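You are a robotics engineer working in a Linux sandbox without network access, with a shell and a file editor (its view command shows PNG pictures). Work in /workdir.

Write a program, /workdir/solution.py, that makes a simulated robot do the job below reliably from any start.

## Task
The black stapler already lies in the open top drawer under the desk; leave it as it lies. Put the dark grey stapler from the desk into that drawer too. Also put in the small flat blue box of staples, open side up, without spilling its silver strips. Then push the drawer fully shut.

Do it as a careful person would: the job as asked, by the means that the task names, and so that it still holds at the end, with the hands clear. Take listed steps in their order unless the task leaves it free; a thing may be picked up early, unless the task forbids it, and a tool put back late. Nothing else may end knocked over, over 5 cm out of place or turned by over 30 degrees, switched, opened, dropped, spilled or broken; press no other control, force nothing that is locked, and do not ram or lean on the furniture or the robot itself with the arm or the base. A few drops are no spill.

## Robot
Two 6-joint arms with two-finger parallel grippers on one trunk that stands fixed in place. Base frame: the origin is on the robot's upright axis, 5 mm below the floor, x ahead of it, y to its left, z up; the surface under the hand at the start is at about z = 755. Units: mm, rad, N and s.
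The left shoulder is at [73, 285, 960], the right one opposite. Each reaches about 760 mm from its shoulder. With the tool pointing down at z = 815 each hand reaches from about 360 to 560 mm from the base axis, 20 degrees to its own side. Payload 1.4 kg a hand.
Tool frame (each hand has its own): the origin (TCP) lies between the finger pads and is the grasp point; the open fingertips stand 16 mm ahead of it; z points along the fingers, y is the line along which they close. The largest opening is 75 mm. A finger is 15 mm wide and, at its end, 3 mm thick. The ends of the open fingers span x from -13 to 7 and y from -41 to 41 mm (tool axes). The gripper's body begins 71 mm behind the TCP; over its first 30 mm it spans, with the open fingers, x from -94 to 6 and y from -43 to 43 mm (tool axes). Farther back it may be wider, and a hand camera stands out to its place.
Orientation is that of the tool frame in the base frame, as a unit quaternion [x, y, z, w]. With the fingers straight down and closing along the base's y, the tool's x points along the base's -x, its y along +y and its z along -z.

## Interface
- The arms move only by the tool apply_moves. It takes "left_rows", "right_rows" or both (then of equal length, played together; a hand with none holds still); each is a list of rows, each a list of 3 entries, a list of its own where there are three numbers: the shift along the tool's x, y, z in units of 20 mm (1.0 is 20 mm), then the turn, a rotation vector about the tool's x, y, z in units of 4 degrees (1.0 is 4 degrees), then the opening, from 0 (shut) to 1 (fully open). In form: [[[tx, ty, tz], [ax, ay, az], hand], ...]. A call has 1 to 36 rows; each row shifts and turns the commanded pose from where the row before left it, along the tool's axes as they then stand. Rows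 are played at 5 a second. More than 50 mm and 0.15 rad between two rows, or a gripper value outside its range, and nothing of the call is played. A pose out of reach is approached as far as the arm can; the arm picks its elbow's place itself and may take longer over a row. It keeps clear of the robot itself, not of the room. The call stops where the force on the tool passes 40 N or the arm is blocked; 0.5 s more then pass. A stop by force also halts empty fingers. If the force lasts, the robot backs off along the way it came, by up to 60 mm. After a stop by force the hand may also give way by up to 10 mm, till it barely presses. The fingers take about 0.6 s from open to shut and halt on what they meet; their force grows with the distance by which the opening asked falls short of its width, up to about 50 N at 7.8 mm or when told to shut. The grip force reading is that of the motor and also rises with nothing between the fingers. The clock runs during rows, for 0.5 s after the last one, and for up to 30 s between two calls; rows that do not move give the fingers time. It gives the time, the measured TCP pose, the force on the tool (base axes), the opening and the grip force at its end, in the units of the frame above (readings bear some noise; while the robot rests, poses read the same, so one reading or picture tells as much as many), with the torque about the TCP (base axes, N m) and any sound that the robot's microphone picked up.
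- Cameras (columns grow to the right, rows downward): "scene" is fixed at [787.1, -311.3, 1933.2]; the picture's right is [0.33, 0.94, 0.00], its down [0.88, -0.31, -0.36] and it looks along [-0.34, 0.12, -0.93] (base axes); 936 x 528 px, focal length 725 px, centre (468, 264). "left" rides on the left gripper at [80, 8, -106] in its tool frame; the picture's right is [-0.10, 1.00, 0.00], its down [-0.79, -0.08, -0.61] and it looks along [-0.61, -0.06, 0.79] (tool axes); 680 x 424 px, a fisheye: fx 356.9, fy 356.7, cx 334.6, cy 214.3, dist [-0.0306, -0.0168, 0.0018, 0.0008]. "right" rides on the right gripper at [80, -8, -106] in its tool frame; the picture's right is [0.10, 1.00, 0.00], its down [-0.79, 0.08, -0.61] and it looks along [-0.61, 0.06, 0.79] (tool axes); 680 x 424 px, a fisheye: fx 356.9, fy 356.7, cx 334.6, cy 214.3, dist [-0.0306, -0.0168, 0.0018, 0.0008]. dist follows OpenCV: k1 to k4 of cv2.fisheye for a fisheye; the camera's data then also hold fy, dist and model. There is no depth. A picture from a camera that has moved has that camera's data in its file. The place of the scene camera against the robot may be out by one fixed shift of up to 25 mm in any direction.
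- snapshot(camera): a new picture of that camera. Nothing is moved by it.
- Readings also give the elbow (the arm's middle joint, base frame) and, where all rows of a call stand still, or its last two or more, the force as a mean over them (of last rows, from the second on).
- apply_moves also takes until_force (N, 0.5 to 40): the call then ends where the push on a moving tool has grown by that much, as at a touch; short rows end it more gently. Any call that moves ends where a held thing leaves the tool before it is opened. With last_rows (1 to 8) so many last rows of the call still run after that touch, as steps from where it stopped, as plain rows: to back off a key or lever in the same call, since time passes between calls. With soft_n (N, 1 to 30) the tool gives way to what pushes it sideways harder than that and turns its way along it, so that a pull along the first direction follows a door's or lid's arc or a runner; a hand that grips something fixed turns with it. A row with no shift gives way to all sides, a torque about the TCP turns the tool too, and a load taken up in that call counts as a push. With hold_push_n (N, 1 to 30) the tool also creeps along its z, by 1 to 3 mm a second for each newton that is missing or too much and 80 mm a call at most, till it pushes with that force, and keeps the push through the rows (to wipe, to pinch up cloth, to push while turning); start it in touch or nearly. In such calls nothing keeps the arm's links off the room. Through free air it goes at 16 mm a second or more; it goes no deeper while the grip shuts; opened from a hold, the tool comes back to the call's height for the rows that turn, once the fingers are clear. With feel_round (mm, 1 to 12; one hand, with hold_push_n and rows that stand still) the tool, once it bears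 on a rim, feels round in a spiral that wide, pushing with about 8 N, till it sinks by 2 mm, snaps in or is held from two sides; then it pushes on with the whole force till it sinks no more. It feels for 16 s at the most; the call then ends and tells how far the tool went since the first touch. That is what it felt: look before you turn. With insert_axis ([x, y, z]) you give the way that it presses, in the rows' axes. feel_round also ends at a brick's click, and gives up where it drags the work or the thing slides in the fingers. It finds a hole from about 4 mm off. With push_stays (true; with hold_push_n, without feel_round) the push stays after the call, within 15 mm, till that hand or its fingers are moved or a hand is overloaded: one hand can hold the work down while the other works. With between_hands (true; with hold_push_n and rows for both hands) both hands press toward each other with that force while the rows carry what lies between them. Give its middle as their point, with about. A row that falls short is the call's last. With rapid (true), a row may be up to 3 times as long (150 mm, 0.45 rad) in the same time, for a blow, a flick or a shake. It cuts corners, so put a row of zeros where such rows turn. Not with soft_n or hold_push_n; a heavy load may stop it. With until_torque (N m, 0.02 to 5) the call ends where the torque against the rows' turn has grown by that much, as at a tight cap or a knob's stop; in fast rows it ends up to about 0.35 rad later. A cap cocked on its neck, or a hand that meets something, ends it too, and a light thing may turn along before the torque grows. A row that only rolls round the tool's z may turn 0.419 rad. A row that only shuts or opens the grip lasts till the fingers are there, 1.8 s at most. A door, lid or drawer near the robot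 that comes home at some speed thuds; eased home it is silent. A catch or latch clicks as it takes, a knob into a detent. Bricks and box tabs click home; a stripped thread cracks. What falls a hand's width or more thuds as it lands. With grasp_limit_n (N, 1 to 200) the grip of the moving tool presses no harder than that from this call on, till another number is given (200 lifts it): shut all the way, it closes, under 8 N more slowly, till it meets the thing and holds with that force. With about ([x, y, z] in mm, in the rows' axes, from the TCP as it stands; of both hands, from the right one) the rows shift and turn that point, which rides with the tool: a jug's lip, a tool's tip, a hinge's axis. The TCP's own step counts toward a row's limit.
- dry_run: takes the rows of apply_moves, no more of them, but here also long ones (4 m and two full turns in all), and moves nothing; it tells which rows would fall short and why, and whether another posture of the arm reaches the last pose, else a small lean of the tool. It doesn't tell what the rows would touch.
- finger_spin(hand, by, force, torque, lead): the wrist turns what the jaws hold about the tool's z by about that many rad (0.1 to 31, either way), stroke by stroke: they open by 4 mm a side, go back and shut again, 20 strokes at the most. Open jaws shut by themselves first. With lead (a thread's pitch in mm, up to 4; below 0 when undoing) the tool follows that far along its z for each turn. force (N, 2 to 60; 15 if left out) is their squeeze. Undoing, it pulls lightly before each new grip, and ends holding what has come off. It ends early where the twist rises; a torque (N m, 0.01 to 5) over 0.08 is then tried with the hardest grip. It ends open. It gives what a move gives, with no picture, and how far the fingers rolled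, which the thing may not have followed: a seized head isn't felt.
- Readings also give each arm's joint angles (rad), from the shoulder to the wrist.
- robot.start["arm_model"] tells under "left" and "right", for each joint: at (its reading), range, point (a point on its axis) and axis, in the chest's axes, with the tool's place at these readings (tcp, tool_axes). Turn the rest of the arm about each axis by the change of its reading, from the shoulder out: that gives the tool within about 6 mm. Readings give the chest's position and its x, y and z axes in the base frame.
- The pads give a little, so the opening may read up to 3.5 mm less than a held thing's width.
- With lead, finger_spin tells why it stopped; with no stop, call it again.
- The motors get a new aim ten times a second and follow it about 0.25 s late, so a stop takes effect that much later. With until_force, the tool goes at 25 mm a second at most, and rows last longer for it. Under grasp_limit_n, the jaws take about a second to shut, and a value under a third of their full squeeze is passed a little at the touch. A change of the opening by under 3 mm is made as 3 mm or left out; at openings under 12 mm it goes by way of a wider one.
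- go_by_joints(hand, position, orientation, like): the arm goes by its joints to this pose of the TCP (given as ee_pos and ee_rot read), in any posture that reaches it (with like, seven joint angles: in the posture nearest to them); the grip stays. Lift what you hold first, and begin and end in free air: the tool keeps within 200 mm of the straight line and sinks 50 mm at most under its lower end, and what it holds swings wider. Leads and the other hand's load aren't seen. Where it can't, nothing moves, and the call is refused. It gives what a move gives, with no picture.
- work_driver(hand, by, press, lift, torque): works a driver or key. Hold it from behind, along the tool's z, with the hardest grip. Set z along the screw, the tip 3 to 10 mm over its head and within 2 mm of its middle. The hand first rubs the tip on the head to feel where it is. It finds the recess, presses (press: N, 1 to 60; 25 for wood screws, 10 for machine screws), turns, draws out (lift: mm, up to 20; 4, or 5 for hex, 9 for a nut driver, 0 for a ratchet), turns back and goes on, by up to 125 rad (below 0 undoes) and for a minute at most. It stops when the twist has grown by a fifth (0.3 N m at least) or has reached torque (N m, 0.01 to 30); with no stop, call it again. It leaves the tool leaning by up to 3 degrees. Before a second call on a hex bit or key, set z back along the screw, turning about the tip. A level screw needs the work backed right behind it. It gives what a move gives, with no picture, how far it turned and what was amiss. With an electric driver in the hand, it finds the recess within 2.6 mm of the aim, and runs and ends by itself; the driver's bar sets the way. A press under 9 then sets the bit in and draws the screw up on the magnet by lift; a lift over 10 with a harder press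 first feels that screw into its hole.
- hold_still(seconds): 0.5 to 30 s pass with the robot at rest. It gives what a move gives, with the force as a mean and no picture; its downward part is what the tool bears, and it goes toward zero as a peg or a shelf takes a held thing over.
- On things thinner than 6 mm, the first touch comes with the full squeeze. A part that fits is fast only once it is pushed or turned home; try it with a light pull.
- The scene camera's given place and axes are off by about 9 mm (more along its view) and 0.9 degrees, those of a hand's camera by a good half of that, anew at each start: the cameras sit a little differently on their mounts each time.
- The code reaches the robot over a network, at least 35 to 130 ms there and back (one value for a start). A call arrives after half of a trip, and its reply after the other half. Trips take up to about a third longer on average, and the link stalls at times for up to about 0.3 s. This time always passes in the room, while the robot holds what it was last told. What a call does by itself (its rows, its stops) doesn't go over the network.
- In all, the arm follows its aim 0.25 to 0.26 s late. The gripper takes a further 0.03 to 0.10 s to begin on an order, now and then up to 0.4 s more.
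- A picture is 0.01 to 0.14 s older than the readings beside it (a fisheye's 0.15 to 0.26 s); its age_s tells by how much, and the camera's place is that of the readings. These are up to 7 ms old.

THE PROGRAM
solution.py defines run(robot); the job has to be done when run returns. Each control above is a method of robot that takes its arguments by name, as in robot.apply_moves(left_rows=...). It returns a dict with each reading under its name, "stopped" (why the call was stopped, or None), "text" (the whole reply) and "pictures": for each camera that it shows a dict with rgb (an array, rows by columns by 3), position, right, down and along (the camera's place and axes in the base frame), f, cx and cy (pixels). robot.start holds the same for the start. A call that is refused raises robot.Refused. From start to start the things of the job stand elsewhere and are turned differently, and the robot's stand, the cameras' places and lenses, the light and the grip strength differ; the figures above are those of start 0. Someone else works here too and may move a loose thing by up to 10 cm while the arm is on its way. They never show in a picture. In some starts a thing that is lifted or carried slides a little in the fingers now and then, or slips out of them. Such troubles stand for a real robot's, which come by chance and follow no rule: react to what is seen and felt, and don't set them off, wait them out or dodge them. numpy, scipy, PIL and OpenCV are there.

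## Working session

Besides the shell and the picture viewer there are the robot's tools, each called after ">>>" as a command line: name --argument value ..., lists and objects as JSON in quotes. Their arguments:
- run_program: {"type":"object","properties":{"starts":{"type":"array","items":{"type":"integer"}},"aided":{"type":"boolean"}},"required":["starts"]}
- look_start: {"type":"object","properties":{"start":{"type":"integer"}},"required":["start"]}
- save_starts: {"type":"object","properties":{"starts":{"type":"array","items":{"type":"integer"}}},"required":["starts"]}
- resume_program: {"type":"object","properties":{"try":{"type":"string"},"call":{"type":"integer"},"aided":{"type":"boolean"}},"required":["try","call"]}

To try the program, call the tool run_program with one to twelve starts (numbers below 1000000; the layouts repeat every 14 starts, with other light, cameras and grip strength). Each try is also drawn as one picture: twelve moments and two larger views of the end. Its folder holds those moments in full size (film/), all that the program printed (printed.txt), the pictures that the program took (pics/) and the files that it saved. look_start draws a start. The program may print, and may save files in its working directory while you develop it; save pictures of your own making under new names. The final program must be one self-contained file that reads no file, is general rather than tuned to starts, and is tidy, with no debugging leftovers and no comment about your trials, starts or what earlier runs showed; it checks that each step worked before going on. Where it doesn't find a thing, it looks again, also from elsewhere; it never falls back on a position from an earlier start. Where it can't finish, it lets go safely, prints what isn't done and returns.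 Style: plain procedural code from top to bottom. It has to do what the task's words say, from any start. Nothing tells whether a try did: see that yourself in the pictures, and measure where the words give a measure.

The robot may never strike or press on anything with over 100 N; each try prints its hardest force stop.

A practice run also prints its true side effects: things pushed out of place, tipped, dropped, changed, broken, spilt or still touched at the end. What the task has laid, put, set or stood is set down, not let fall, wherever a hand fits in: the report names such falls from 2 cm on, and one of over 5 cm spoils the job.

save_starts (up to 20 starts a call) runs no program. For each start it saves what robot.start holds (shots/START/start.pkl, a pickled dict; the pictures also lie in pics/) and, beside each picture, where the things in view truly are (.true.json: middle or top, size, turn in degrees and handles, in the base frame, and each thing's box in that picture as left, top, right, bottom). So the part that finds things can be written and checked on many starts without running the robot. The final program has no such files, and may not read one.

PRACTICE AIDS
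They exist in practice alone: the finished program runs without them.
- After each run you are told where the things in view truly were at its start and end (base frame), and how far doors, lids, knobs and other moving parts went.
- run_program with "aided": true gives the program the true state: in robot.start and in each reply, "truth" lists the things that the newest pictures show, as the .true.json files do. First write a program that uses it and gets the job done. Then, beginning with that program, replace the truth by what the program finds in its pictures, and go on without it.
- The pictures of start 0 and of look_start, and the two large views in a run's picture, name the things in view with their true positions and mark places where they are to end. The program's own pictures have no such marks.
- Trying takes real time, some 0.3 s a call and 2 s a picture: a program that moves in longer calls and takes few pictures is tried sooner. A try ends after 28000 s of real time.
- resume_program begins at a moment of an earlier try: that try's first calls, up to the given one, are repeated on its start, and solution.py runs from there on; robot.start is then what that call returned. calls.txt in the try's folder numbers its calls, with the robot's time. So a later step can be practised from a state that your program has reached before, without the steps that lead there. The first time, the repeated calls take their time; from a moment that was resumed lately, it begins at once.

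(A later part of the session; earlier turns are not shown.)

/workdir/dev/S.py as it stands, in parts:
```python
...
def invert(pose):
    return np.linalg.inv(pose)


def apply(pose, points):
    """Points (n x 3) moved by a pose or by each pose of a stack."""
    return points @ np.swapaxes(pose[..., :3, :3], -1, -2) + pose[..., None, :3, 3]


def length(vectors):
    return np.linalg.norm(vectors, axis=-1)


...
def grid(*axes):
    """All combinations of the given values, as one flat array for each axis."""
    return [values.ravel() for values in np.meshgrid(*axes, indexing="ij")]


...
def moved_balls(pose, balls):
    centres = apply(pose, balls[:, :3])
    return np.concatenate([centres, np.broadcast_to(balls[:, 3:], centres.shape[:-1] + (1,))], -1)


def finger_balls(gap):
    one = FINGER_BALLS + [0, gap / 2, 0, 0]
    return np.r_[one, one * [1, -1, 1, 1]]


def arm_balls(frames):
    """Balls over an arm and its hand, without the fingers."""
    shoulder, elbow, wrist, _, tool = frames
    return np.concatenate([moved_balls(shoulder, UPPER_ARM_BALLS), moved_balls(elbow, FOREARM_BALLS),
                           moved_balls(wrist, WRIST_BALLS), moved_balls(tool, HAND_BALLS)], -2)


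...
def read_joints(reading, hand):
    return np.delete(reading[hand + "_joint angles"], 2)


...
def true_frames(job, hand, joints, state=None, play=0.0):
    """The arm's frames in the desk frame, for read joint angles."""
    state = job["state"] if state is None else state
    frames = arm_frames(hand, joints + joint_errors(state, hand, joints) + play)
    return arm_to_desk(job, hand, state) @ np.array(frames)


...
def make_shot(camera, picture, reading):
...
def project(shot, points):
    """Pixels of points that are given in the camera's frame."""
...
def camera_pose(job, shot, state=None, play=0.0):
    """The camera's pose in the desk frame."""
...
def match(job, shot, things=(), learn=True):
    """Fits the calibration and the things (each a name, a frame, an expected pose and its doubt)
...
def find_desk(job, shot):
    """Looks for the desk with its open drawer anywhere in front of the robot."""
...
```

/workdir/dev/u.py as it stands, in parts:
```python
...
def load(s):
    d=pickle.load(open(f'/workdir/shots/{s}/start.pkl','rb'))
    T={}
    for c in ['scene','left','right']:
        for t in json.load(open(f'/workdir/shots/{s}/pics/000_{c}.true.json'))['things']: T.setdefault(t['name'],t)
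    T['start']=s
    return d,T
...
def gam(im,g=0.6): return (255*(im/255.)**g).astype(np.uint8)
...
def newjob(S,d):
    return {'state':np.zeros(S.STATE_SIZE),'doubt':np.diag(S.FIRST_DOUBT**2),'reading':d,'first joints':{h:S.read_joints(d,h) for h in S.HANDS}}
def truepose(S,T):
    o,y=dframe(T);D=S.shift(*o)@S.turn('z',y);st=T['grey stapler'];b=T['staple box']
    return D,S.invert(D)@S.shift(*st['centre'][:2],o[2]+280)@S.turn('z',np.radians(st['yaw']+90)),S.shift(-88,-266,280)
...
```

View /workdir/start0/pics/000_scene.png

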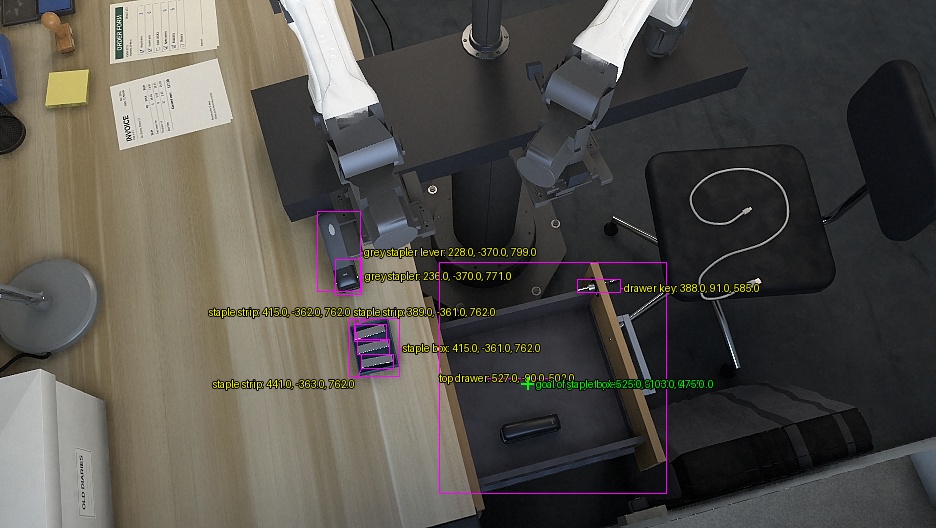

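View /workdir/start0/pics/000_right.png

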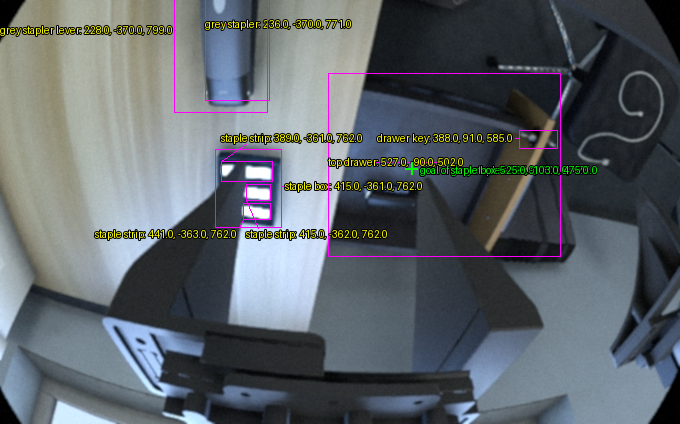

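View /workdir/start0/pics/000_left.png

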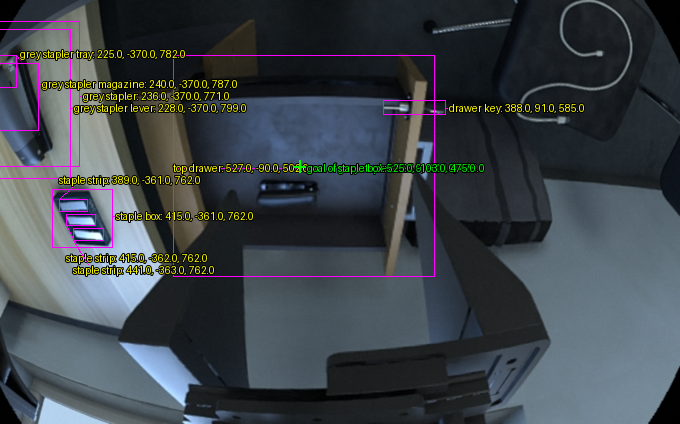

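```bash
cd /workdir; cat shots/0/pics/000_scene.true.json | python3 -c "
import json,sys
for t in json.load(sys.stdin)['things']: print(t)"; ls runs; ls runs/005_start3 runs/005_start3/film; cd dev; OMP_NUM_THREADS=1 python3 -c "
from u import *
import S
for s in range(14):
    d,T=load(s);D,st,bx=truepose(S,T)
    print(s,'D',D[:3,3].round(),'yaw',round(np.degrees(np.arctan2(D[1,0],D[0,0])),1),'st base',(D@st)[:2,3].round(),'yaw',round(np.degrees(np.arctan2((D@st)[1,0],(D@st)[0,0]))),'box',(D@bx)[:2,3].round(), 'R',np.round(d['right_ee_pos']),'L',np.round(d['left_ee_pos']))
"
```

```text
{'name': 'grey stapler', 'centre': [236.0, -370.0, 771.0], 'size': [42.0, 138.0, 32.0], 'yaw': 89.0, 'tilt': 0, 'foot_top_z': [755.0, 787.0], 'box': [335, 259, 361, 294]}
{'name': 'top desk drawer', 'top': [525.0, -103.0, 475.0], 'size': [280.0, 320.0], 'yaw': 175.0}
{'name': 'staple box', 'centre': [415.0, -361.0, 762.0], 'size': [85.0, 66.0, 14.0], 'yaw': 175.0, 'tilt': 0, 'foot_top_z': [755.0, 769.0], 'box': [349, 318, 399, 376]}
{'name': 'top drawer', 'centre': [527.0, -90.0, 502.0], 'handles': [[541.0, 116.0, 562.0]], 'moves': 'slides', 'axis': [0.08, 1.0, 0.0], 'now': 341.0, 'shut_open': [0.0, 350.0], 'box': [439, 262, 666, 493]}
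{'name': 'grey stapler lever', 'centre': [228.0, -370.0, 799.0], 'handles': [[193.0, -369.0, 813.0]], 'moves': 'turns', 'axis': [-0.02, -1.0, 0.0], 'pivot': [293.0, -371.0, 783.0], 'now': -0.0, 'shut_open': [0.0, 10.0], 'box': [317, 211, 360, 291]}
{'name': 'grey stapler magazine', 'centre': [240.0, -370.0, 787.0], 'moves': 'turns', 'axis': [-0.02, -1.0, 0.0], 'pivot': [293.0, -371.0, 783.0], 'now': 0.0, 'shut_open': [0.0, 6.0]}
{'name': 'grey stapler tray', 'centre': [225.0, -370.0, 782.0], 'handles': [[175.0, -369.0, 783.0]], 'moves': 'slides', 'axis': [-1.0, 0.02, 0.0], 'now': 0.2, 'shut_open': [0.0, 82.0]}
{'name': 'staple strip', 'centre': [389.0, -361.0, 762.0], 'size': [13.0, 52.0, 6.0], 'yaw': 178.0, 'tilt': 0, 'foot_top_z': [759.0, 765.0], 'box': [354, 324, 386, 341]}
{'name': 'staple strip', 'centre': [415.0, -362.0, 762.0], 'size': [13.0, 52.0, 6.0], 'yaw': 175.0, 'tilt': 0, 'foot_top_z': [759.0, 765.0], 'box': [357, 339, 389, 354]}
{'name': 'staple strip', 'centre': [441.0, -363.0, 762.0], 'size': [13.0, 52.0, 6.0], 'yaw': 172.0, 'tilt': 0, 'foot_top_z': [759.0, 765.0], 'box': [361, 354, 393, 368]}
{'name': 'drawer key', 'centre': [388.0, 91.0, 585.0], 'handles': [[391.0, 126.0, 584.0]], 'moves': 'turns', 'axis': [-0.08, -1.0, 0.0], 'pivot': [389.0, 104.0, 584.0], 'now': 0.0, 'shut_open': [0.0, 90.0], 'box': [577, 279, 620, 292]}
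002_start0
002_start14
005_start17
005_start3
006_start0
runs/005_start3:
calls.txt
film
film.png
log.pkl
out.txt
pics
printed.txt
solution.py

runs/005_start3/film:
00_0s.png
01_4s.png
02_8s.png
03_15s.png
04_21s.png
05_28s.png
06_34s.png
07_36s.png
08_44s.png
09_49s.png
10_51s.png
11_54s.png
0 D [ 525. -103.  475.] yaw -4.9 st base [ 236. -370.] yaw 179 box [ 415. -361.] R [ 272. -285.  966.] L [274. -10. 945.]
1 D [518. -62. 465.] yaw -4.3 st base [ 278. -373.] yaw -177 box [ 410. -321.] R [ 330. -281. 1003.] L [272.  38. 934.]
2 D [489. -16. 471.] yaw 3.5 st base [ 297. -283.] yaw 129 box [ 418. -287.] R [ 296. -260.  982.] L [271.  35. 940.]
3 D [534. -81. 478.] yaw -1.2 st base [ 286. -376.] yaw 79 box [ 440. -345.] R [ 343. -334.  946.] L [272.  18. 947.]
4 D [502.  41. 469.] yaw 3.5 st base [ 297. -256.] yaw 82 box [ 430. -230.] R [ 315. -236.  988.] L [328.  66. 938.]
5 D [463.   4. 478.] yaw 0.9 st base [ 219. -373.] yaw -98 box [ 379. -263.] R [ 324. -264.  995.] L [273.  17. 948.]
6 D [534.  45. 467.] yaw 4.4 st base [ 299. -267.] yaw -81 box [ 467. -227.] R [ 290. -165. 1021.] L [315. 109. 936.]
7 D [454. -93. 472.] yaw -6.1 st base [ 242. -441.] yaw 144 box [ 338. -348.] R [ 296. -437.  981.] L [270. -38. 943.]
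8 D [520. -52. 467.] yaw 0.4 st base [ 286. -449.] yaw 137 box [ 434. -319.] R [ 302. -329.  935.] L [273.  10. 936.]
9 D [ 528. -105.  462.] yaw -5.4 st base [ 301. -486.] yaw 69 box [ 416. -362.] R [ 277. -363.  930.] L [273.  -5. 931.]
10 D [518. -81. 475.] yaw -3.4 st base [ 297. -465.] yaw -155 box [ 415. -341.] R [ 277. -280. 1026.] L [274.   2. 945.]
11 D [524. -42. 469.] yaw 1.9 st base [ 281. -301.] yaw -130 box [ 445. -311.] R [ 315. -237.  982.] L [267.  53. 982.]
12 D [458. 200. 472.] yaw 39.3 st base [ 456. -211.] yaw -51 box [558. -62.] R [ 359. -482.  941.] L [ 279.  183. 1021.]
13 D [455. -47. 473.] yaw -3.1 st base [ 228. -417.] yaw -114 box [ 353. -308.] R [ 289. -321. 1004.] L [273.  -5. 978.]
```

```bash
cd /workdir/dev; cat e2.py; cat ../runs/005_start3/calls.txt | head -12; python3 -c "
import pickle
L=pickle.load(open('../runs/005_start3/log.pkl','rb'))
print(L[1][2]['text']); print(L[1][2].keys())"
```

```text
import numpy as np
from scipy.spatial.transform import Rotation as Rot
np.set_printoptions(precision=1,suppress=True,linewidth=170)
def tool(yaw,tilt):
    return (Rot.from_euler('z',yaw,degrees=True)*Rot.from_euler('y',180-tilt,degrees=True)).as_matrix()
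def rows(p0,R0,p1,R1,g,v=30,w=.12):
    rv=Rot.from_matrix(R0.T@R1).as_rotvec()
    n=max(1,int(np.ceil(max(np.linalg.norm(p1-p0)/v,np.linalg.norm(rv)/w))))
    out=[]
    for i in range(n):
        R=R0@Rot.from_rotvec(rv*i/n).as_matrix()
        out.append([(R.T@(p1-p0)/n/20).tolist(),(np.degrees(rv)/n/4).tolist(),g])
    return out
def run(robot):
    s=robot.start
    cmd={h:(np.array(s[h+'_ee_pos']),Rot.from_quat(s[h+'_ee_rot']).as_matrix()) for h in('left','right')}
    def go(h,p,yaw,tilt,g=1,shot=True,scene=False):
        p=np.array(p,float);R=tool(yaw,tilt)
        r=robot.apply_moves(**{h+'_rows':rows(*cmd[h],p,R,g)})
        cmd[h]=(p,R)
        print(h,p,yaw,tilt,'err',r[h+'_ee_pos']-p,np.degrees((Rot.from_quat(r[h+'_ee_rot'])*Rot.from_matrix(R).inv()).as_rotvec()),'F',r[h+'_force'],r['stopped'],list(r['pictures']),r['clock'])
        if shot:
            q=robot.snapshot(camera=h)
        if scene: robot.snapshot(camera='scene')
        return r
    r=go('left',(300,250,950),-20,0,scene=True); print(r['text'],r.keys())
    q=robot.snapshot(camera='right');print(q['text'],q.keys())
    q=robot.dry_run(right_rows=[[[-20,0,20],[0,0,0],1]]);print(q)
    go('right',(300,-300,950),0,0,scene=True)
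    go('right',(350,-300,900),0,0)
    go('right',(350,-300,900),45,0,scene=True)
    go('right',(400,-400,900),90,0,scene=True)
    go('right',(400,-250,900),-45,0,scene=True)
    go('right',(450,-100,900),-45,0,scene=True)
    go('right',(400,-330,860),0,0)
    go('right',(400,-330,860),0,20,scene=True)
    go('right',(415,-361,815),-5,20)
    go('right',(415,-361,815),-5,0)
    go('right',(415,-361,815),-5,0,g=0.5)
    go('right',(415,-361,815),-5,0,g=0)
    go('right',(300,-361,900),0,-15)
    go('right',(240,-370,880),0,0)
    go('right',(400,-150,900),0,0)
    go('right',(440,-140,750),20,0,scene=True)
    go('right',(440,-140,620),20,10,scene=True)
    go('right',(460,-140,620),70,10,scene=True)
    go('right',(440,-140,900),20,0)
    go('right',(300,-450,950),0,0)
    go('left',(400,100,850),-30,0,scene=True)
    go('left',(450,200,750),-70,0,scene=True)
    go('left',(500,200,700),-70,25,scene=True)
    go('left',(400,0,900),-90,0,scene=True)
1 2.2 s apply_moves
2 2.4 s snapshot
3 2.5 s snapshot
4 2.6 s snapshot
5 2.9 s dry_run
6 4.0 s apply_moves
7 4.1 s snapshot
8 4.2 s snapshot
9 5.5 s apply_moves
10 5.6 s snapshot
11 7.6 s apply_moves
12 7.7 s snapshot
clock: 2.2
left_ee_pos: [302.8, 249.7, 948.3]
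left_ee_rot: [0.169, 0.986, 0.002, 0.0]
left_force: [3.6, -1.3, 1.1]
left_wrist_torque: [0.02, 0.03, 0.05]
left_finger_gap: 75.0
left_gripper_force: 0.0
left_joint angles: [0.227, 0.082, 0.0, 1.866, 1.194, 1.576, -0.113]
left_elbow: [101.0, 290.8, 1222.9]
right_ee_pos: [343.1, -334.0, 946.3]
right_ee_rot: [-0.005, 1.0, 0.002, 0.005]
right_force: [-0.1, 0.6, 0.0]
right_wrist_torque: [0.02, -0.01, -0.01]
right_finger_gap: 75.0
right_gripper_force: 0.0
right_joint angles: [-0.105, 0.213, 0.0, 1.721, 1.197, 1.566, -0.115]
right_elbow: [136.1, -308.1, 1218.2]
left joints allow a turn about the tool's z of: [1.92, -2.269]
chest position: [0.0, -0.0, 960.0]
chest axes: [[1.0, 0.0, 0.0], [0.0, 1.0, 0.0], [0.0, 0.0, 1.0]]
dict_keys(['stopped', 'text', 'clock', 'left_ee_pos', 'left_ee_rot', 'left_force', 'left_wrist_torque', 'left_finger_gap', 'left_gripper_force', 'left_joint angles', 'left_elbow', 'right_ee_pos', 'right_ee_rot', 'right_force', 'right_wrist_torque', 'right_finger_gap', 'right_gripper_force', 'right_joint angles', 'right_elbow', "left joints allow a turn about the tool's z of", 'chest position', 'chest axes', 'pictures'])
```

View /workdir/runs/005_start3/film.png

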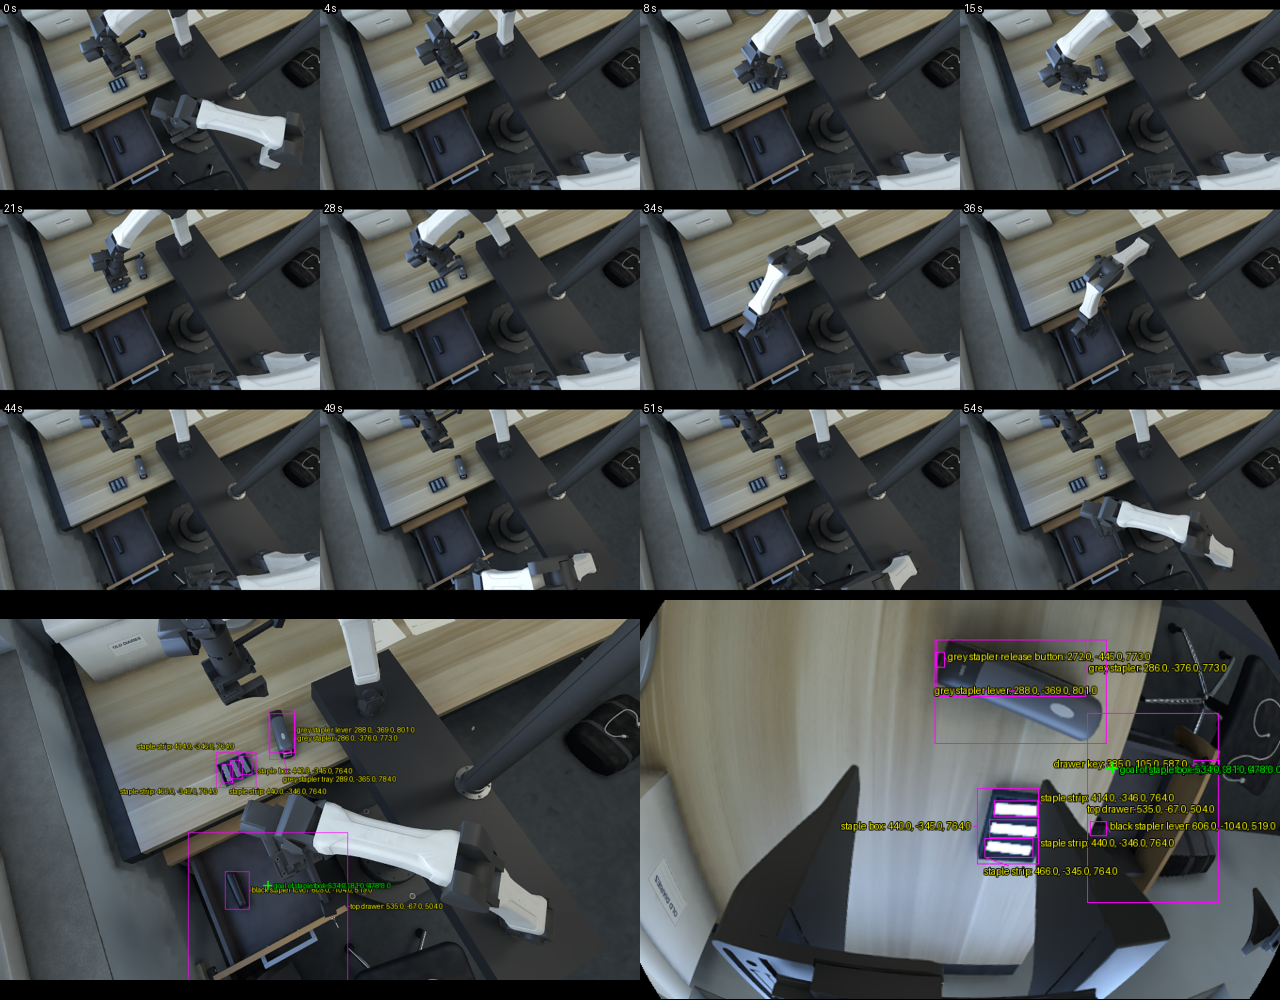

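```bash
cd /workdir/dev; cat > e3.py <<'E'
import numpy as np
from scipy.spatial.transform import Rotation as Rot
def tool(yaw,tilt):
    return (Rot.from_euler('z',yaw,degrees=True)*Rot.from_euler('y',180-tilt,degrees=True)).as_matrix()
def rows(p0,R0,p1,R1,g,v=30,w=.12):
    rv=Rot.from_matrix(R0.T@R1).as_rotvec()
    n=max(1,int(np.ceil(max(np.linalg.norm(p1-p0)/v,np.linalg.norm(rv)/w))))
    out=[]
    for i in range(n):
        R=R0@Rot.from_rotvec(rv*i/n).as_matrix()
        out.append([(R.T@(p1-p0)/n/20).tolist(),(np.degrees(rv)/n/4).tolist(),g])
    return out
def run(robot):
    s=robot.start
    cmd={h:(np.array(s[h+'_ee_pos']),Rot.from_quat(s[h+'_ee_rot']).as_matrix()) for h in('left','right')}
    def go(h,p,yaw,tilt,g=1,shots=(),v=30,**k):
        p=np.array(p,float);R=tool(yaw,tilt)
        r=robot.apply_moves(**{h+'_rows':rows(*cmd[h],p,R,g,v)},**k)
        cmd[h]=(p,R)
        print(h,p,yaw,tilt,k,'at',np.array(r[h+'_ee_pos']),np.degrees((Rot.from_quat(r[h+'_ee_rot'])*Rot.from_matrix(R).inv()).as_rotvec()),'F',r[h+'_force'],r['clock'])
        for c in shots:robot.snapshot(camera=c)
        if r['stopped']:print(r['text'].split('\n')[:2],[k for k in r if k not in s]);cmd[h]=(np.array(r[h+'_ee_pos']),R)
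        return r
    def rel(h,d,yaw,tilt,**k): return go(h,cmd[h][0]+d,yaw,tilt,**k)
    go('left',(380,-50,900),-90,10)
    for yaw,tilt in((0,0),(45,0),(90,0),(-45,0),(-85,0),(0,35)):
        go('right',(400,-300,850),yaw,tilt,shots=('left','scene','right'))
    go('right',(400,-300,850),90,0,g=0,shots=('left','scene'))
    go('left',(300,250,950),-20,0)
    for f,v in((3,5),(5,5),(5,2),(2,2)):
        go('right',(420,-480,830),0,0,shots=('right',))
        rel('right',(0,0,-30),0,0,shots=('right',))
        rel('right',(0,0,-60),0,0,v=v,until_force=f,shots=('right',))
        rel('right',(0,0,0),0,0)
        for _ in range(4):rel('right',(0,0,3),0,0)
        rel('right',(0,0,30),0,0)
    go('right',(420,-480,790),0,0)
    for _ in range(8):rel('right',(0,0,-5),0,0)
    go('right',(300,-450,950),0,0)
    go('left',(510,210,800),-80,35,g=0,shots=('left','scene'))
    go('left',(510,210,545),-80,35,g=0,shots=('left','scene'))
    for _ in range(10):rel('left',(0,-20,0),-80,35,g=0,v=8)
    rel('left',(0,0,0),-80,35,g=0,shots=('left','scene'))
    rel('left',(0,40,0),-80,35,g=0,shots=('left','scene'))
E
cat e3.py logger.py > ../solution.py
```

```text
(no output)
```

>>> run_program --starts '[3]' --aided true

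```text
start 3: the program ran to its end; ended at 98 s after 109 calls; force stops 0; side effects: none; picture: runs/007_start3/film.png
truly, at the start (base frame, mm): grey stapler middle [286.0, -376.0, 773.0], turned -11.0 degrees; top desk drawer top [534.0, -81.0, 478.0], turned 179.0 degrees; staple box middle [440.0, -345.0, 764.0], turned 179.0 degrees; top drawer middle [535.0, -67.0, 504.0], slid to 341.0 (shut 0.0, open 350.0); grey stapler lever middle [288.0, -369.0, 801.0], turned to -0.0 degrees (shut 0.0, open 10.0); grey stapler tray middle [289.0, -365.0, 784.0], slid to 0.2 (shut 0.0, open 82.0); staple strip middle [414.0, -346.0, 764.0], turned -178.0 degrees; staple strip middle [440.0, -346.0, 764.0], turned 179.0 degrees; staple strip middle [466.0, -345.0, 764.0], turned 176.0 degrees; drawer key middle [385.0, 105.0, 587.0], turned to 0.0 degrees (shut 0.0, open 90.0)
truly, at the end (base frame, mm): grey stapler middle [286.0, -376.0, 773.0], turned -11.0 degrees; top desk drawer top [530.0, -227.0, 478.0], turned 179.0 degrees; staple box middle [440.0, -345.0, 764.0], turned 179.0 degrees; top drawer middle [532.0, -214.0, 504.0], slid to 194.0 (shut 0.0, open 350.0); drawer key middle [381.0, -42.0, 587.0], turned to 0.0 degrees (shut 0.0, open 90.0); grey stapler lever middle [288.0, -369.0, 801.0], turned to -0.0 degrees (shut 0.0, open 10.0); grey stapler release button middle [272.0, -445.0, 773.0], slid to -0.0 (shut 0.0, open 3.0); grey stapler tray middle [289.0, -365.0, 784.0], slid to 0.2 (shut 0.0, open 82.0); staple strip middle [414.0, -346.0, 764.0], turned -178.0 degrees; staple strip middle [440.0, -346.0, 764.0], turned 179.0 degrees; staple strip middle [466.0, -345.0, 764.0], turned 176.0 degrees; black stapler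 middle [603.0, -246.0, 493.0], turned 178.0 degrees; black stapler lever middle [602.0, -251.0, 519.0], turned to -0.0 degrees (shut 0.0, open 12.0); wall adapter middle [807.0, 83.0, 390.0], turned -91.0 degrees; charging cable flat plug middle [433.0, 472.0, 461.0], turned 98.0 degrees
truly, parts that move: top drawer slides from 0 (shut) to 350 (open) mm: 341 at the start, 194 to 341 on the way, 194 at the end; grey stapler lever turns from 0 (shut) to 10 (open) degrees: -0 at the start, -0 to -0 on the way, -0 at the end; grey stapler tray slides from 0 (shut) to 82 (open) mm: 0.2 at the start, 0.2 to 0.2 on the way, 0.2 at the end; drawer key turns from 0 (shut) to 90 (open) degrees: 0 at the start, 0 to 0 on the way, 0 at the end; black stapler lever turns from 0 (shut) to 12 (open) degrees: -0 at the start, -0 to -0 on the way, -0 at the end; black stapler tray slides from 0 (shut) to 82 (open) mm: 0.2 at the start, 0.2 to 0.2 on the way, 0.2 at the end; grey stapler release button slides from 0 (shut) to 3 (open) mm: -0 at the start, -0 to -0 on the way, -0 at the end; middle drawer slides from 0 (shut) to 350 (open) mm: 0 at the start, 0 to 0 on the way, 0 at the end
left [510.  50. 545.] -80 35 {} at [500.3  47.9 533.4] [0.8 1.4 0. ] F [4.5, -2.3, -5.1] 98.1 | cpu 1 s
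```

```bash
cd /workdir/dev; cat ../runs/007_start3/out.txt; cat > t.py <<'E'
from u import *
import S
L=pickle.load(open('../runs/007_start3/log.pkl','rb'))
ims=[o['pictures']['left']['rgb'] for n,k,o in L[1:] if 'left' in o.get('pictures',{})]
cv2.imwrite('v.png',grid([cv2.resize(gam(i[0:260,170:510,::-1]),None,fx=1.5,fy=1.5) for i in ims[:7]]+[cv2.resize(gam(i[...,::-1]),(510,390)) for i in ims[8:10]],3))
E
python3 t.py
```

```text
left [380. -50. 900.] -90 10 {} at [378.7 -49.2 902.5] [-0.1 -0.4  0.4] F [-8.5, 9.6, -2.7] 3.4
right [ 400. -300.  850.] 0 0 {} at [ 398.2 -300.3  851.7] [ 0.1 -0.5  0. ] F [-5.4, -1.3, 1.5] 4.8
right [ 400. -300.  850.] 45 0 {} at [ 398.6 -302.5  847.4] [-0.1  0.7 -0.7] F [0.4, -1.2, -1.3] 7.3
right [ 400. -300.  850.] 90 0 {} at [ 398.8 -301.3  847.4] [-0.2  0.7 -0.6] F [-1.1, -1.0, -0.8] 9.7
right [ 400. -300.  850.] -45 0 {} at [ 399.7 -299.   846.7] [-0.1  0.8  0.5] F [3.1, -0.3, -0.4] 14.7
right [ 400. -300.  850.] -85 0 {} at [ 399.4 -298.7  847.9] [0.  0.7 0.5] F [3.2, 0.2, -1.1] 17.0
right [ 400. -300.  850.] 0 35 {} at [ 400.  -302.1  847.5] [-0.3  0.6 -0.7] F [3.9, -0.5, -0.7] 20.8
right [ 400. -300.  850.] 90 0 {} at [ 397.4 -300.5  850.8] [ 0.4 -0.1 -0.3] F [-3.4, -1.3, -0.4] 24.7
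left [300. 250. 950.] -20 0 {} at [301.1 248.8 948.2] [-0.4 -0.2 -0.1] F [4.1, -1.9, 0.8] 27.8
right [ 420. -480.  830.] 0 0 {} at [ 421.7 -479.5  833.6] [-0.3 -0.5  0.6] F [-7.6, 3.6, 0.9] 31.2
right [ 420. -480.  800.] 0 0 {} at [ 424.1 -480.2  806.1] [-0.5 -0.8  0.5] F [-1.4, 0.3, 1.3] 32.2
  [call 34 stopped] stopped in row 4 (right hand): the force on the tool changed by as much as was asked; the commanded pose now lies on the row's line, as far along as the tool got
right [ 420. -480.  740.] 0 0 {'until_force': 3} at [ 423.1 -479.4  796.6] [-0.5 -0.6  0.6] F [0.7, 0.0, -0.9] 33.7
['clock: 33.7', 'left_ee_pos: [301.4, 248.6, 948.2]'] ["right joints allow a turn about the tool's z of", 'stopped in row 4 (right hand)']
right [ 423.1 -479.4  796.6] 0 0 {} at [ 423.1 -479.4  796.6] [-0.5 -0.6  0.6] F [0.9, 0.1, 0.1] 34.6
right [ 423.1 -479.4  799.6] 0 0 {} at [ 421.9 -478.7  797.1] [-0.2 -0.2  0.6] F [-0.7, 0.1, -1.6] 35.5
right [ 423.1 -479.4  802.6] 0 0 {} at [ 421.8 -478.4  798.3] [-0.2 -0.1  0.6] F [-0.9, -0.1, -1.6] 36.3
right [ 423.1 -479.4  805.6] 0 0 {} at [ 420.4 -477.9  799.7] [-0.   0.2  0.6] F [2.3, -1.0, -2.8] 37.1
right [ 423.1 -479.4  808.6] 0 0 {} at [ 420.5 -477.8  803. ] [-0.1  0.1  0.6] F [0.2, -0.2, -2.1] 38.0
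right [ 423.1 -479.4  838.6] 0 0 {} at [ 420.6 -478.2  834.7] [-0.1  0.   0.6] F [2.6, -1.0, -1.6] 38.8
right [ 420. -480.  830.] 0 0 {} at [ 419.2 -478.4  828. ] [-0.2 -0.2  0.6] F [0.8, 0.5, -0.6] 39.6
right [ 420. -480.  800.] 0 0 {} at [ 425.  -479.8  808.1] [-0.9 -1.8  0.7] F [-3.9, 1.8, 1.8] 40.6
  [call 46 stopped] stopped in row 10 (right hand): the force on the tool changed by as much as was asked; the commanded pose now lies on the row's line, as far along as the tool got
right [ 420. -480.  740.] 0 0 {'until_force': 5} at [ 424.3 -479.8  773.3] [-0.8 -1.4  0.6] F [0.3, 0.6, -0.5] 43.3
['clock: 43.3', 'left_ee_pos: [301.4, 248.5, 948.2]'] ["right joints allow a turn about the tool's z of", 'stopped in row 10 (right hand)']
right [ 424.3 -479.8  773.3] 0 0 {} at [ 424.3 -479.8  773.3] [-0.8 -1.4  0.6] F [0.6, -0.2, 0.6] 44.3
right [ 424.3 -479.8  776.3] 0 0 {} at [ 424.1 -479.7  773.7] [-0.7 -1.4  0.6] F [0.4, -0.6, -0.5] 45.1
right [ 424.3 -479.8  779.3] 0 0 {} at [ 423.2 -480.1  773.7] [-0.6 -1.1  0.6] F [0.6, 1.1, -2.0] 46.0
right [ 424.3 -479.8  782.3] 0 0 {} at [ 421.2 -478.6  774.6] [-0.3 -0.7  0.6] F [0.9, 0.9, -2.8] 46.8
right [ 424.3 -479.8  785.3] 0 0 {} at [ 420.5 -478.3  776.8] [-0.5 -0.5  0.6] F [-0.1, 1.3, -1.7] 47.7
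right [ 424.3 -479.8  815.3] 0 0 {} at [ 422.3 -478.5  809. ] [-0.5 -0.9  0.7] F [5.1, -2.3, -2.0] 48.6
right [ 420. -480.  830.] 0 0 {} at [ 418.2 -478.1  822.9] [-0.3 -0.7  0.6] F [4.9, -2.6, -2.6] 49.4
right [ 420. -480.  800.] 0 0 {} at [ 425.8 -481.9  806.7] [-1.3 -2.7  0.6] F [-2.7, 2.0, 3.2] 50.4
  [call 58 stopped] stopped in row 16 (right hand): the force on the tool changed by as much as was asked; the commanded pose now lies on the row's line, as far along as the tool got
right [ 420. -480.  740.] 0 0 {'until_force': 5} at [ 422.8 -479.9  775.5] [-0.9 -2.1  0.6] F [0.1, 1.5, -0.5] 54.3
['clock: 54.3', 'left_ee_pos: [301.4, 248.5, 948.2]'] ["right joints allow a turn about the tool's z of", 'stopped in row 16 (right hand)']
right [ 422.8 -479.9  775.5] 0 0 {} at [ 422.8 -479.9  775.4] [-0.9 -2.1  0.6] F [-0.5, 0.5, -0.5] 55.3
right [ 422.8 -479.9  778.5] 0 0 {} at [ 421.5 -479.2  775.9] [-0.9 -1.7  0.6] F [-1.4, 0.7, -1.9] 56.1
right [ 422.8 -479.9  781.5] 0 0 {} at [ 420.6 -478.5  776.4] [-0.7 -1.4  0.6] F [0.5, 0.1, -1.1] 56.9
right [ 422.8 -479.9  784.5] 0 0 {} at [ 419.  -478.4  777. ] [-0.6 -1.1  0.6] F [-1.6, 0.4, -2.9] 57.8
right [ 422.8 -479.9  787.5] 0 0 {} at [ 419.2 -478.4  780.3] [-0.6 -1.1  0.6] F [-0.9, 0.0, -1.9] 58.6
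right [ 422.8 -479.9  817.5] 0 0 {} at [ 418.9 -478.6  811. ] [-0.7 -1.4  0.6] F [2.5, -0.5, -2.3] 59.4
right [ 420. -480.  830.] 0 0 {} at [ 416.8 -478.   824.1] [-0.8 -1.5  0.6] F [2.9, -0.5, -2.6] 60.2
right [ 420. -480.  800.] 0 0 {} at [ 424.4 -481.1  808.2] [-1.6 -3.2  0.6] F [-0.8, 0.4, 2.1] 61.2
  [call 70 stopped] stopped in row 3 (right hand): the force on the tool changed by as much as was asked; the commanded pose now lies on the row's line, as far along as the tool got
right [ 420. -480.  740.] 0 0 {'until_force': 2} at [ 422.6 -479.2  802.5] [-1.3 -2.6  0.7] F [-0.4, 0.4, 0.4] 62.6
['clock: 62.6', 'left_ee_pos: [301.4, 248.5, 948.2]'] ["right joints allow a turn about the tool's z of", 'stopped in row 3 (right hand)']
right [ 422.6 -479.2  802.5] 0 0 {} at [ 422.6 -479.2  802.5] [-1.3 -2.6  0.7] F [-0.6, 0.8, 0.1] 63.5
right [ 422.6 -479.2  805.5] 0 0 {} at [ 421.9 -479.   802.8] [-1.1 -2.5  0.6] F [1.2, 0.6, -0.7] 64.4
right [ 422.6 -479.2  808.5] 0 0 {} at [ 420.5 -478.4  803.1] [-1.  -2.2  0.7] F [1.1, -0.9, -1.6] 65.2
right [ 422.6 -479.2  811.5] 0 0 {} at [ 419.3 -478.1  804.5] [-0.9 -1.8  0.6] F [0.3, 1.0, -2.3] 66.0
right [ 422.6 -479.2  814.5] 0 0 {} at [ 419.3 -477.8  807.8] [-0.9 -1.9  0.7] F [0.1, 0.0, -1.9] 66.9
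right [ 422.6 -479.2  844.5] 0 0 {} at [ 418.  -476.9  839.3] [-0.9 -1.9  0.7] F [-0.6, -0.6, -1.6] 67.7
right [ 420. -480.  790.] 0 0 {} at [ 424.4 -480.7  796.3] [-1.6 -3.4  0.6] F [-0.3, 1.2, 1.0] 68.8
right [ 420. -480.  785.] 0 0 {} at [ 424.7 -481.2  792. ] [-1.6 -3.4  0.6] F [-0.3, 1.6, 2.2] 69.6
right [ 420. -480.  780.] 0 0 {} at [ 424.  -481.3  786.6] [-1.6 -3.3  0.6] F [0.7, 0.8, 2.1] 70.4
right [ 420. -480.  775.] 0 0 {} at [ 424.3 -481.1  781.1] [-1.6 -3.4  0.6] F [-1.7, 1.6, 2.3] 71.2
right [ 420. -480.  770.] 0 0 {} at [ 423.8 -481.6  775.9] [-1.5 -3.2  0.6] F [-1.0, 1.9, 0.6] 72.1
right [ 420. -480.  765.] 0 0 {} at [ 424.7 -481.9  772.9] [-1.6 -3.4  0.6] F [-1.1, 1.2, 2.5] 72.9
right [ 420. -480.  760.] 0 0 {} at [ 424.8 -482.   772.4] [-1.6 -3.4  0.6] F [-1.5, 0.1, 3.8] 73.7
right [ 420. -480.  755.] 0 0 {} at [ 424.6 -482.   772.1] [-1.6 -3.4  0.6] F [-5.7, 2.2, 6.1] 74.6
right [ 420. -480.  750.] 0 0 {} at [ 424.6 -482.   771.6] [-1.6 -3.4  0.6] F [-5.0, 2.5, 8.2] 75.4
right [ 300. -450.  950.] 0 0 {} at [ 295.8 -448.8  943.4] [-1.4 -2.9  0.7] F [4.8, -1.2, 1.0] 77.7
left [510. 210. 800.] -80 35 {} at [510.2 205.3 803.1] [-0.1 -0.4 -0.2] F [-8.4, -1.0, 0.6] 80.5
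left [510. 210. 545.] -80 35 {} at [514.3 205.2 548.6] [-0.  -0.1 -0.1] F [-6.8, 0.4, 5.8] 83.2
left [510. 190. 545.] -80 35 {} at [516.6 185.1 549.6] [-0.5 -0.8 -0.4] F [-0.7, 1.5, 3.3] 84.7
left [510. 170. 545.] -80 35 {} at [514.8 166.4 549.6] [-0.5 -0.5 -0.5] F [-2.4, 0.1, 2.5] 86.0
left [510. 150. 545.] -80 35 {} at [514.5 155.1 549.1] [0.5 0.2 0.6] F [-5.0, 3.0, 5.6] 87.2
left [510. 130. 545.] -80 35 {} at [514.4 136.9 549.3] [1.1 0.1 0.7] F [-3.5, 4.0, 4.1] 88.4
left [510. 110. 545.] -80 35 {} at [514.2 118.  549.4] [1.4 0.1 0.9] F [-5.4, 5.1, 4.4] 89.7
left [510.  90. 545.] -80 35 {} at [513.7  96.1 549.1] [1.1 0.3 0.8] F [-5.6, 4.4, 5.4] 90.9
left [510.  70. 545.] -80 35 {} at [513.5  76.4 549.2] [1.1 0.3 0.8] F [-4.4, 5.1, 5.3] 92.1
left [510.  50. 545.] -80 35 {} at [513.5  56.1 548.6] [0.9 0.3 0.7] F [-10.4, 6.3, 9.0] 93.4
left [510.  30. 545.] -80 35 {} at [513.6  35.  548.7] [0.7 0.4 0.7] F [-6.5, 5.6, 7.2] 94.7
left [510.  10. 545.] -80 35 {} at [513.5  16.1 549. ] [0.8 0.5 0.8] F [-4.2, 4.8, 4.6] 95.9
left [510.  10. 545.] -80 35 {} at [513.4  15.9 549. ] [0.9 0.3 0.8] F [-5.2, 4.8, 5.2] 96.7
left [510.  50. 545.] -80 35 {} at [500.3  47.9 533.4] [0.8 1.4 0. ] F [4.5, -2.3, -5.1] 98.1
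```

View /workdir/dev/v.png

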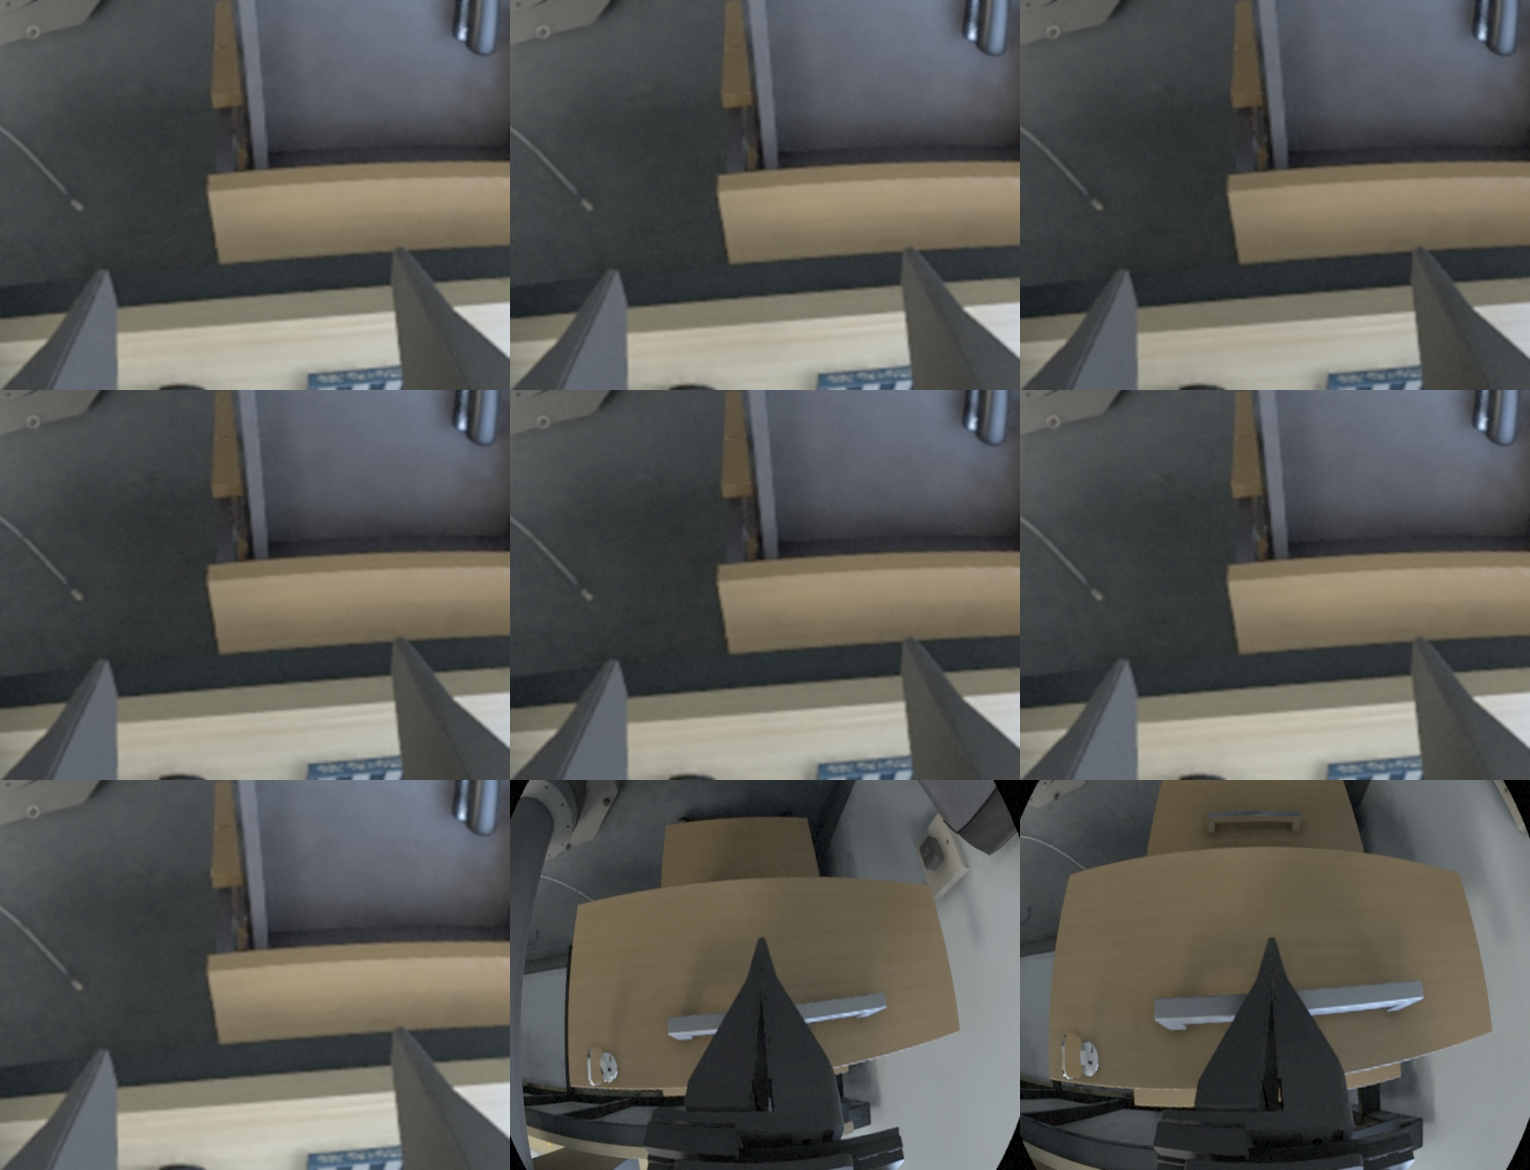

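```bash
cd /workdir/dev
cat > t.py <<'E'
from u import *
import S
L=pickle.load(open('../runs/007_start3/log.pkl','rb'))
d=L[0][2];job=newjob(S,d);sh={c:S.make_shot(c,p,d) for c,p in d['pictures'].items()};S.find_desk(job,sh['scene'])
for c in ('right','left','scene'):S.match(job,sh[c])
shots=[]
for n,k,o in L[1:29]:
    if 'left_ee_pos' in o:rd=o
    for c,p in o.get('pictures',{}).items():
        s=S.make_shot(c,p,rd);print(c,round(S.match(job,s)[0],2),end=' ');shots.append(s)
pickle.dump((job,shots),open('hand.pkl','wb'))
E
OMP_NUM_THREADS=1 python3 t.py; cat > t_balls.py <<'E'
from u import *
import S,sys
job,shots=pickle.load(open('hand.pkl','rb'));ims=[];cam=sys.argv[1];K=2.4
for s in [s for s in shots if s['camera']==cam][:6]:
    V=S.invert(S.camera_pose(job,s));F=V@S.true_frames(job,'right',S.read_joints(s['reading'],'right'))
    B=np.r_[S.arm_balls(F),S.moved_balls(F[-1],S.finger_balls(s['reading']['right_finger_gap']))]
    im=cv2.resize(gam(s['rgb'][...,::-1].clip(0,255),.55),None,fx=K,fy=K,interpolation=cv2.INTER_CUBIC)
    if len(sys.argv)>2:
      m=np.zeros(im.shape[:2],np.uint8)
      for b in B:cv2.circle(m,tuple((S.project(s,b[:3])*K).astype(int).tolist()),int(b[3]/S.length(b[:3])*s['focal'][0]*K),1,-1)
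      cv2.drawContours(im,cv2.findContours(m,cv2.RETR_LIST,1)[0],-1,(0,255,0),1)
    c=S.project(s,S.apply(F[-1],np.array([[-20,0,-110.]]))[0])*K
    ims.append(cv2.getRectSubPix(im,(520,520),tuple(c.tolist())))
cv2.imwrite('v.png',grid(ims,3))
E
python3 t_balls.py scene 1
```

```text
left 0.93 scene 0.98 right 0.95 left 0.93 scene 0.98 right 0.88 left 0.92 scene 0.98 right 0.84 left 0.93 scene 0.98 right 0.77 left 0.93 scene 0.98 right 0.93 left 0.93 scene 0.98 right 0.83 left 0.93 scene 0.98 
```

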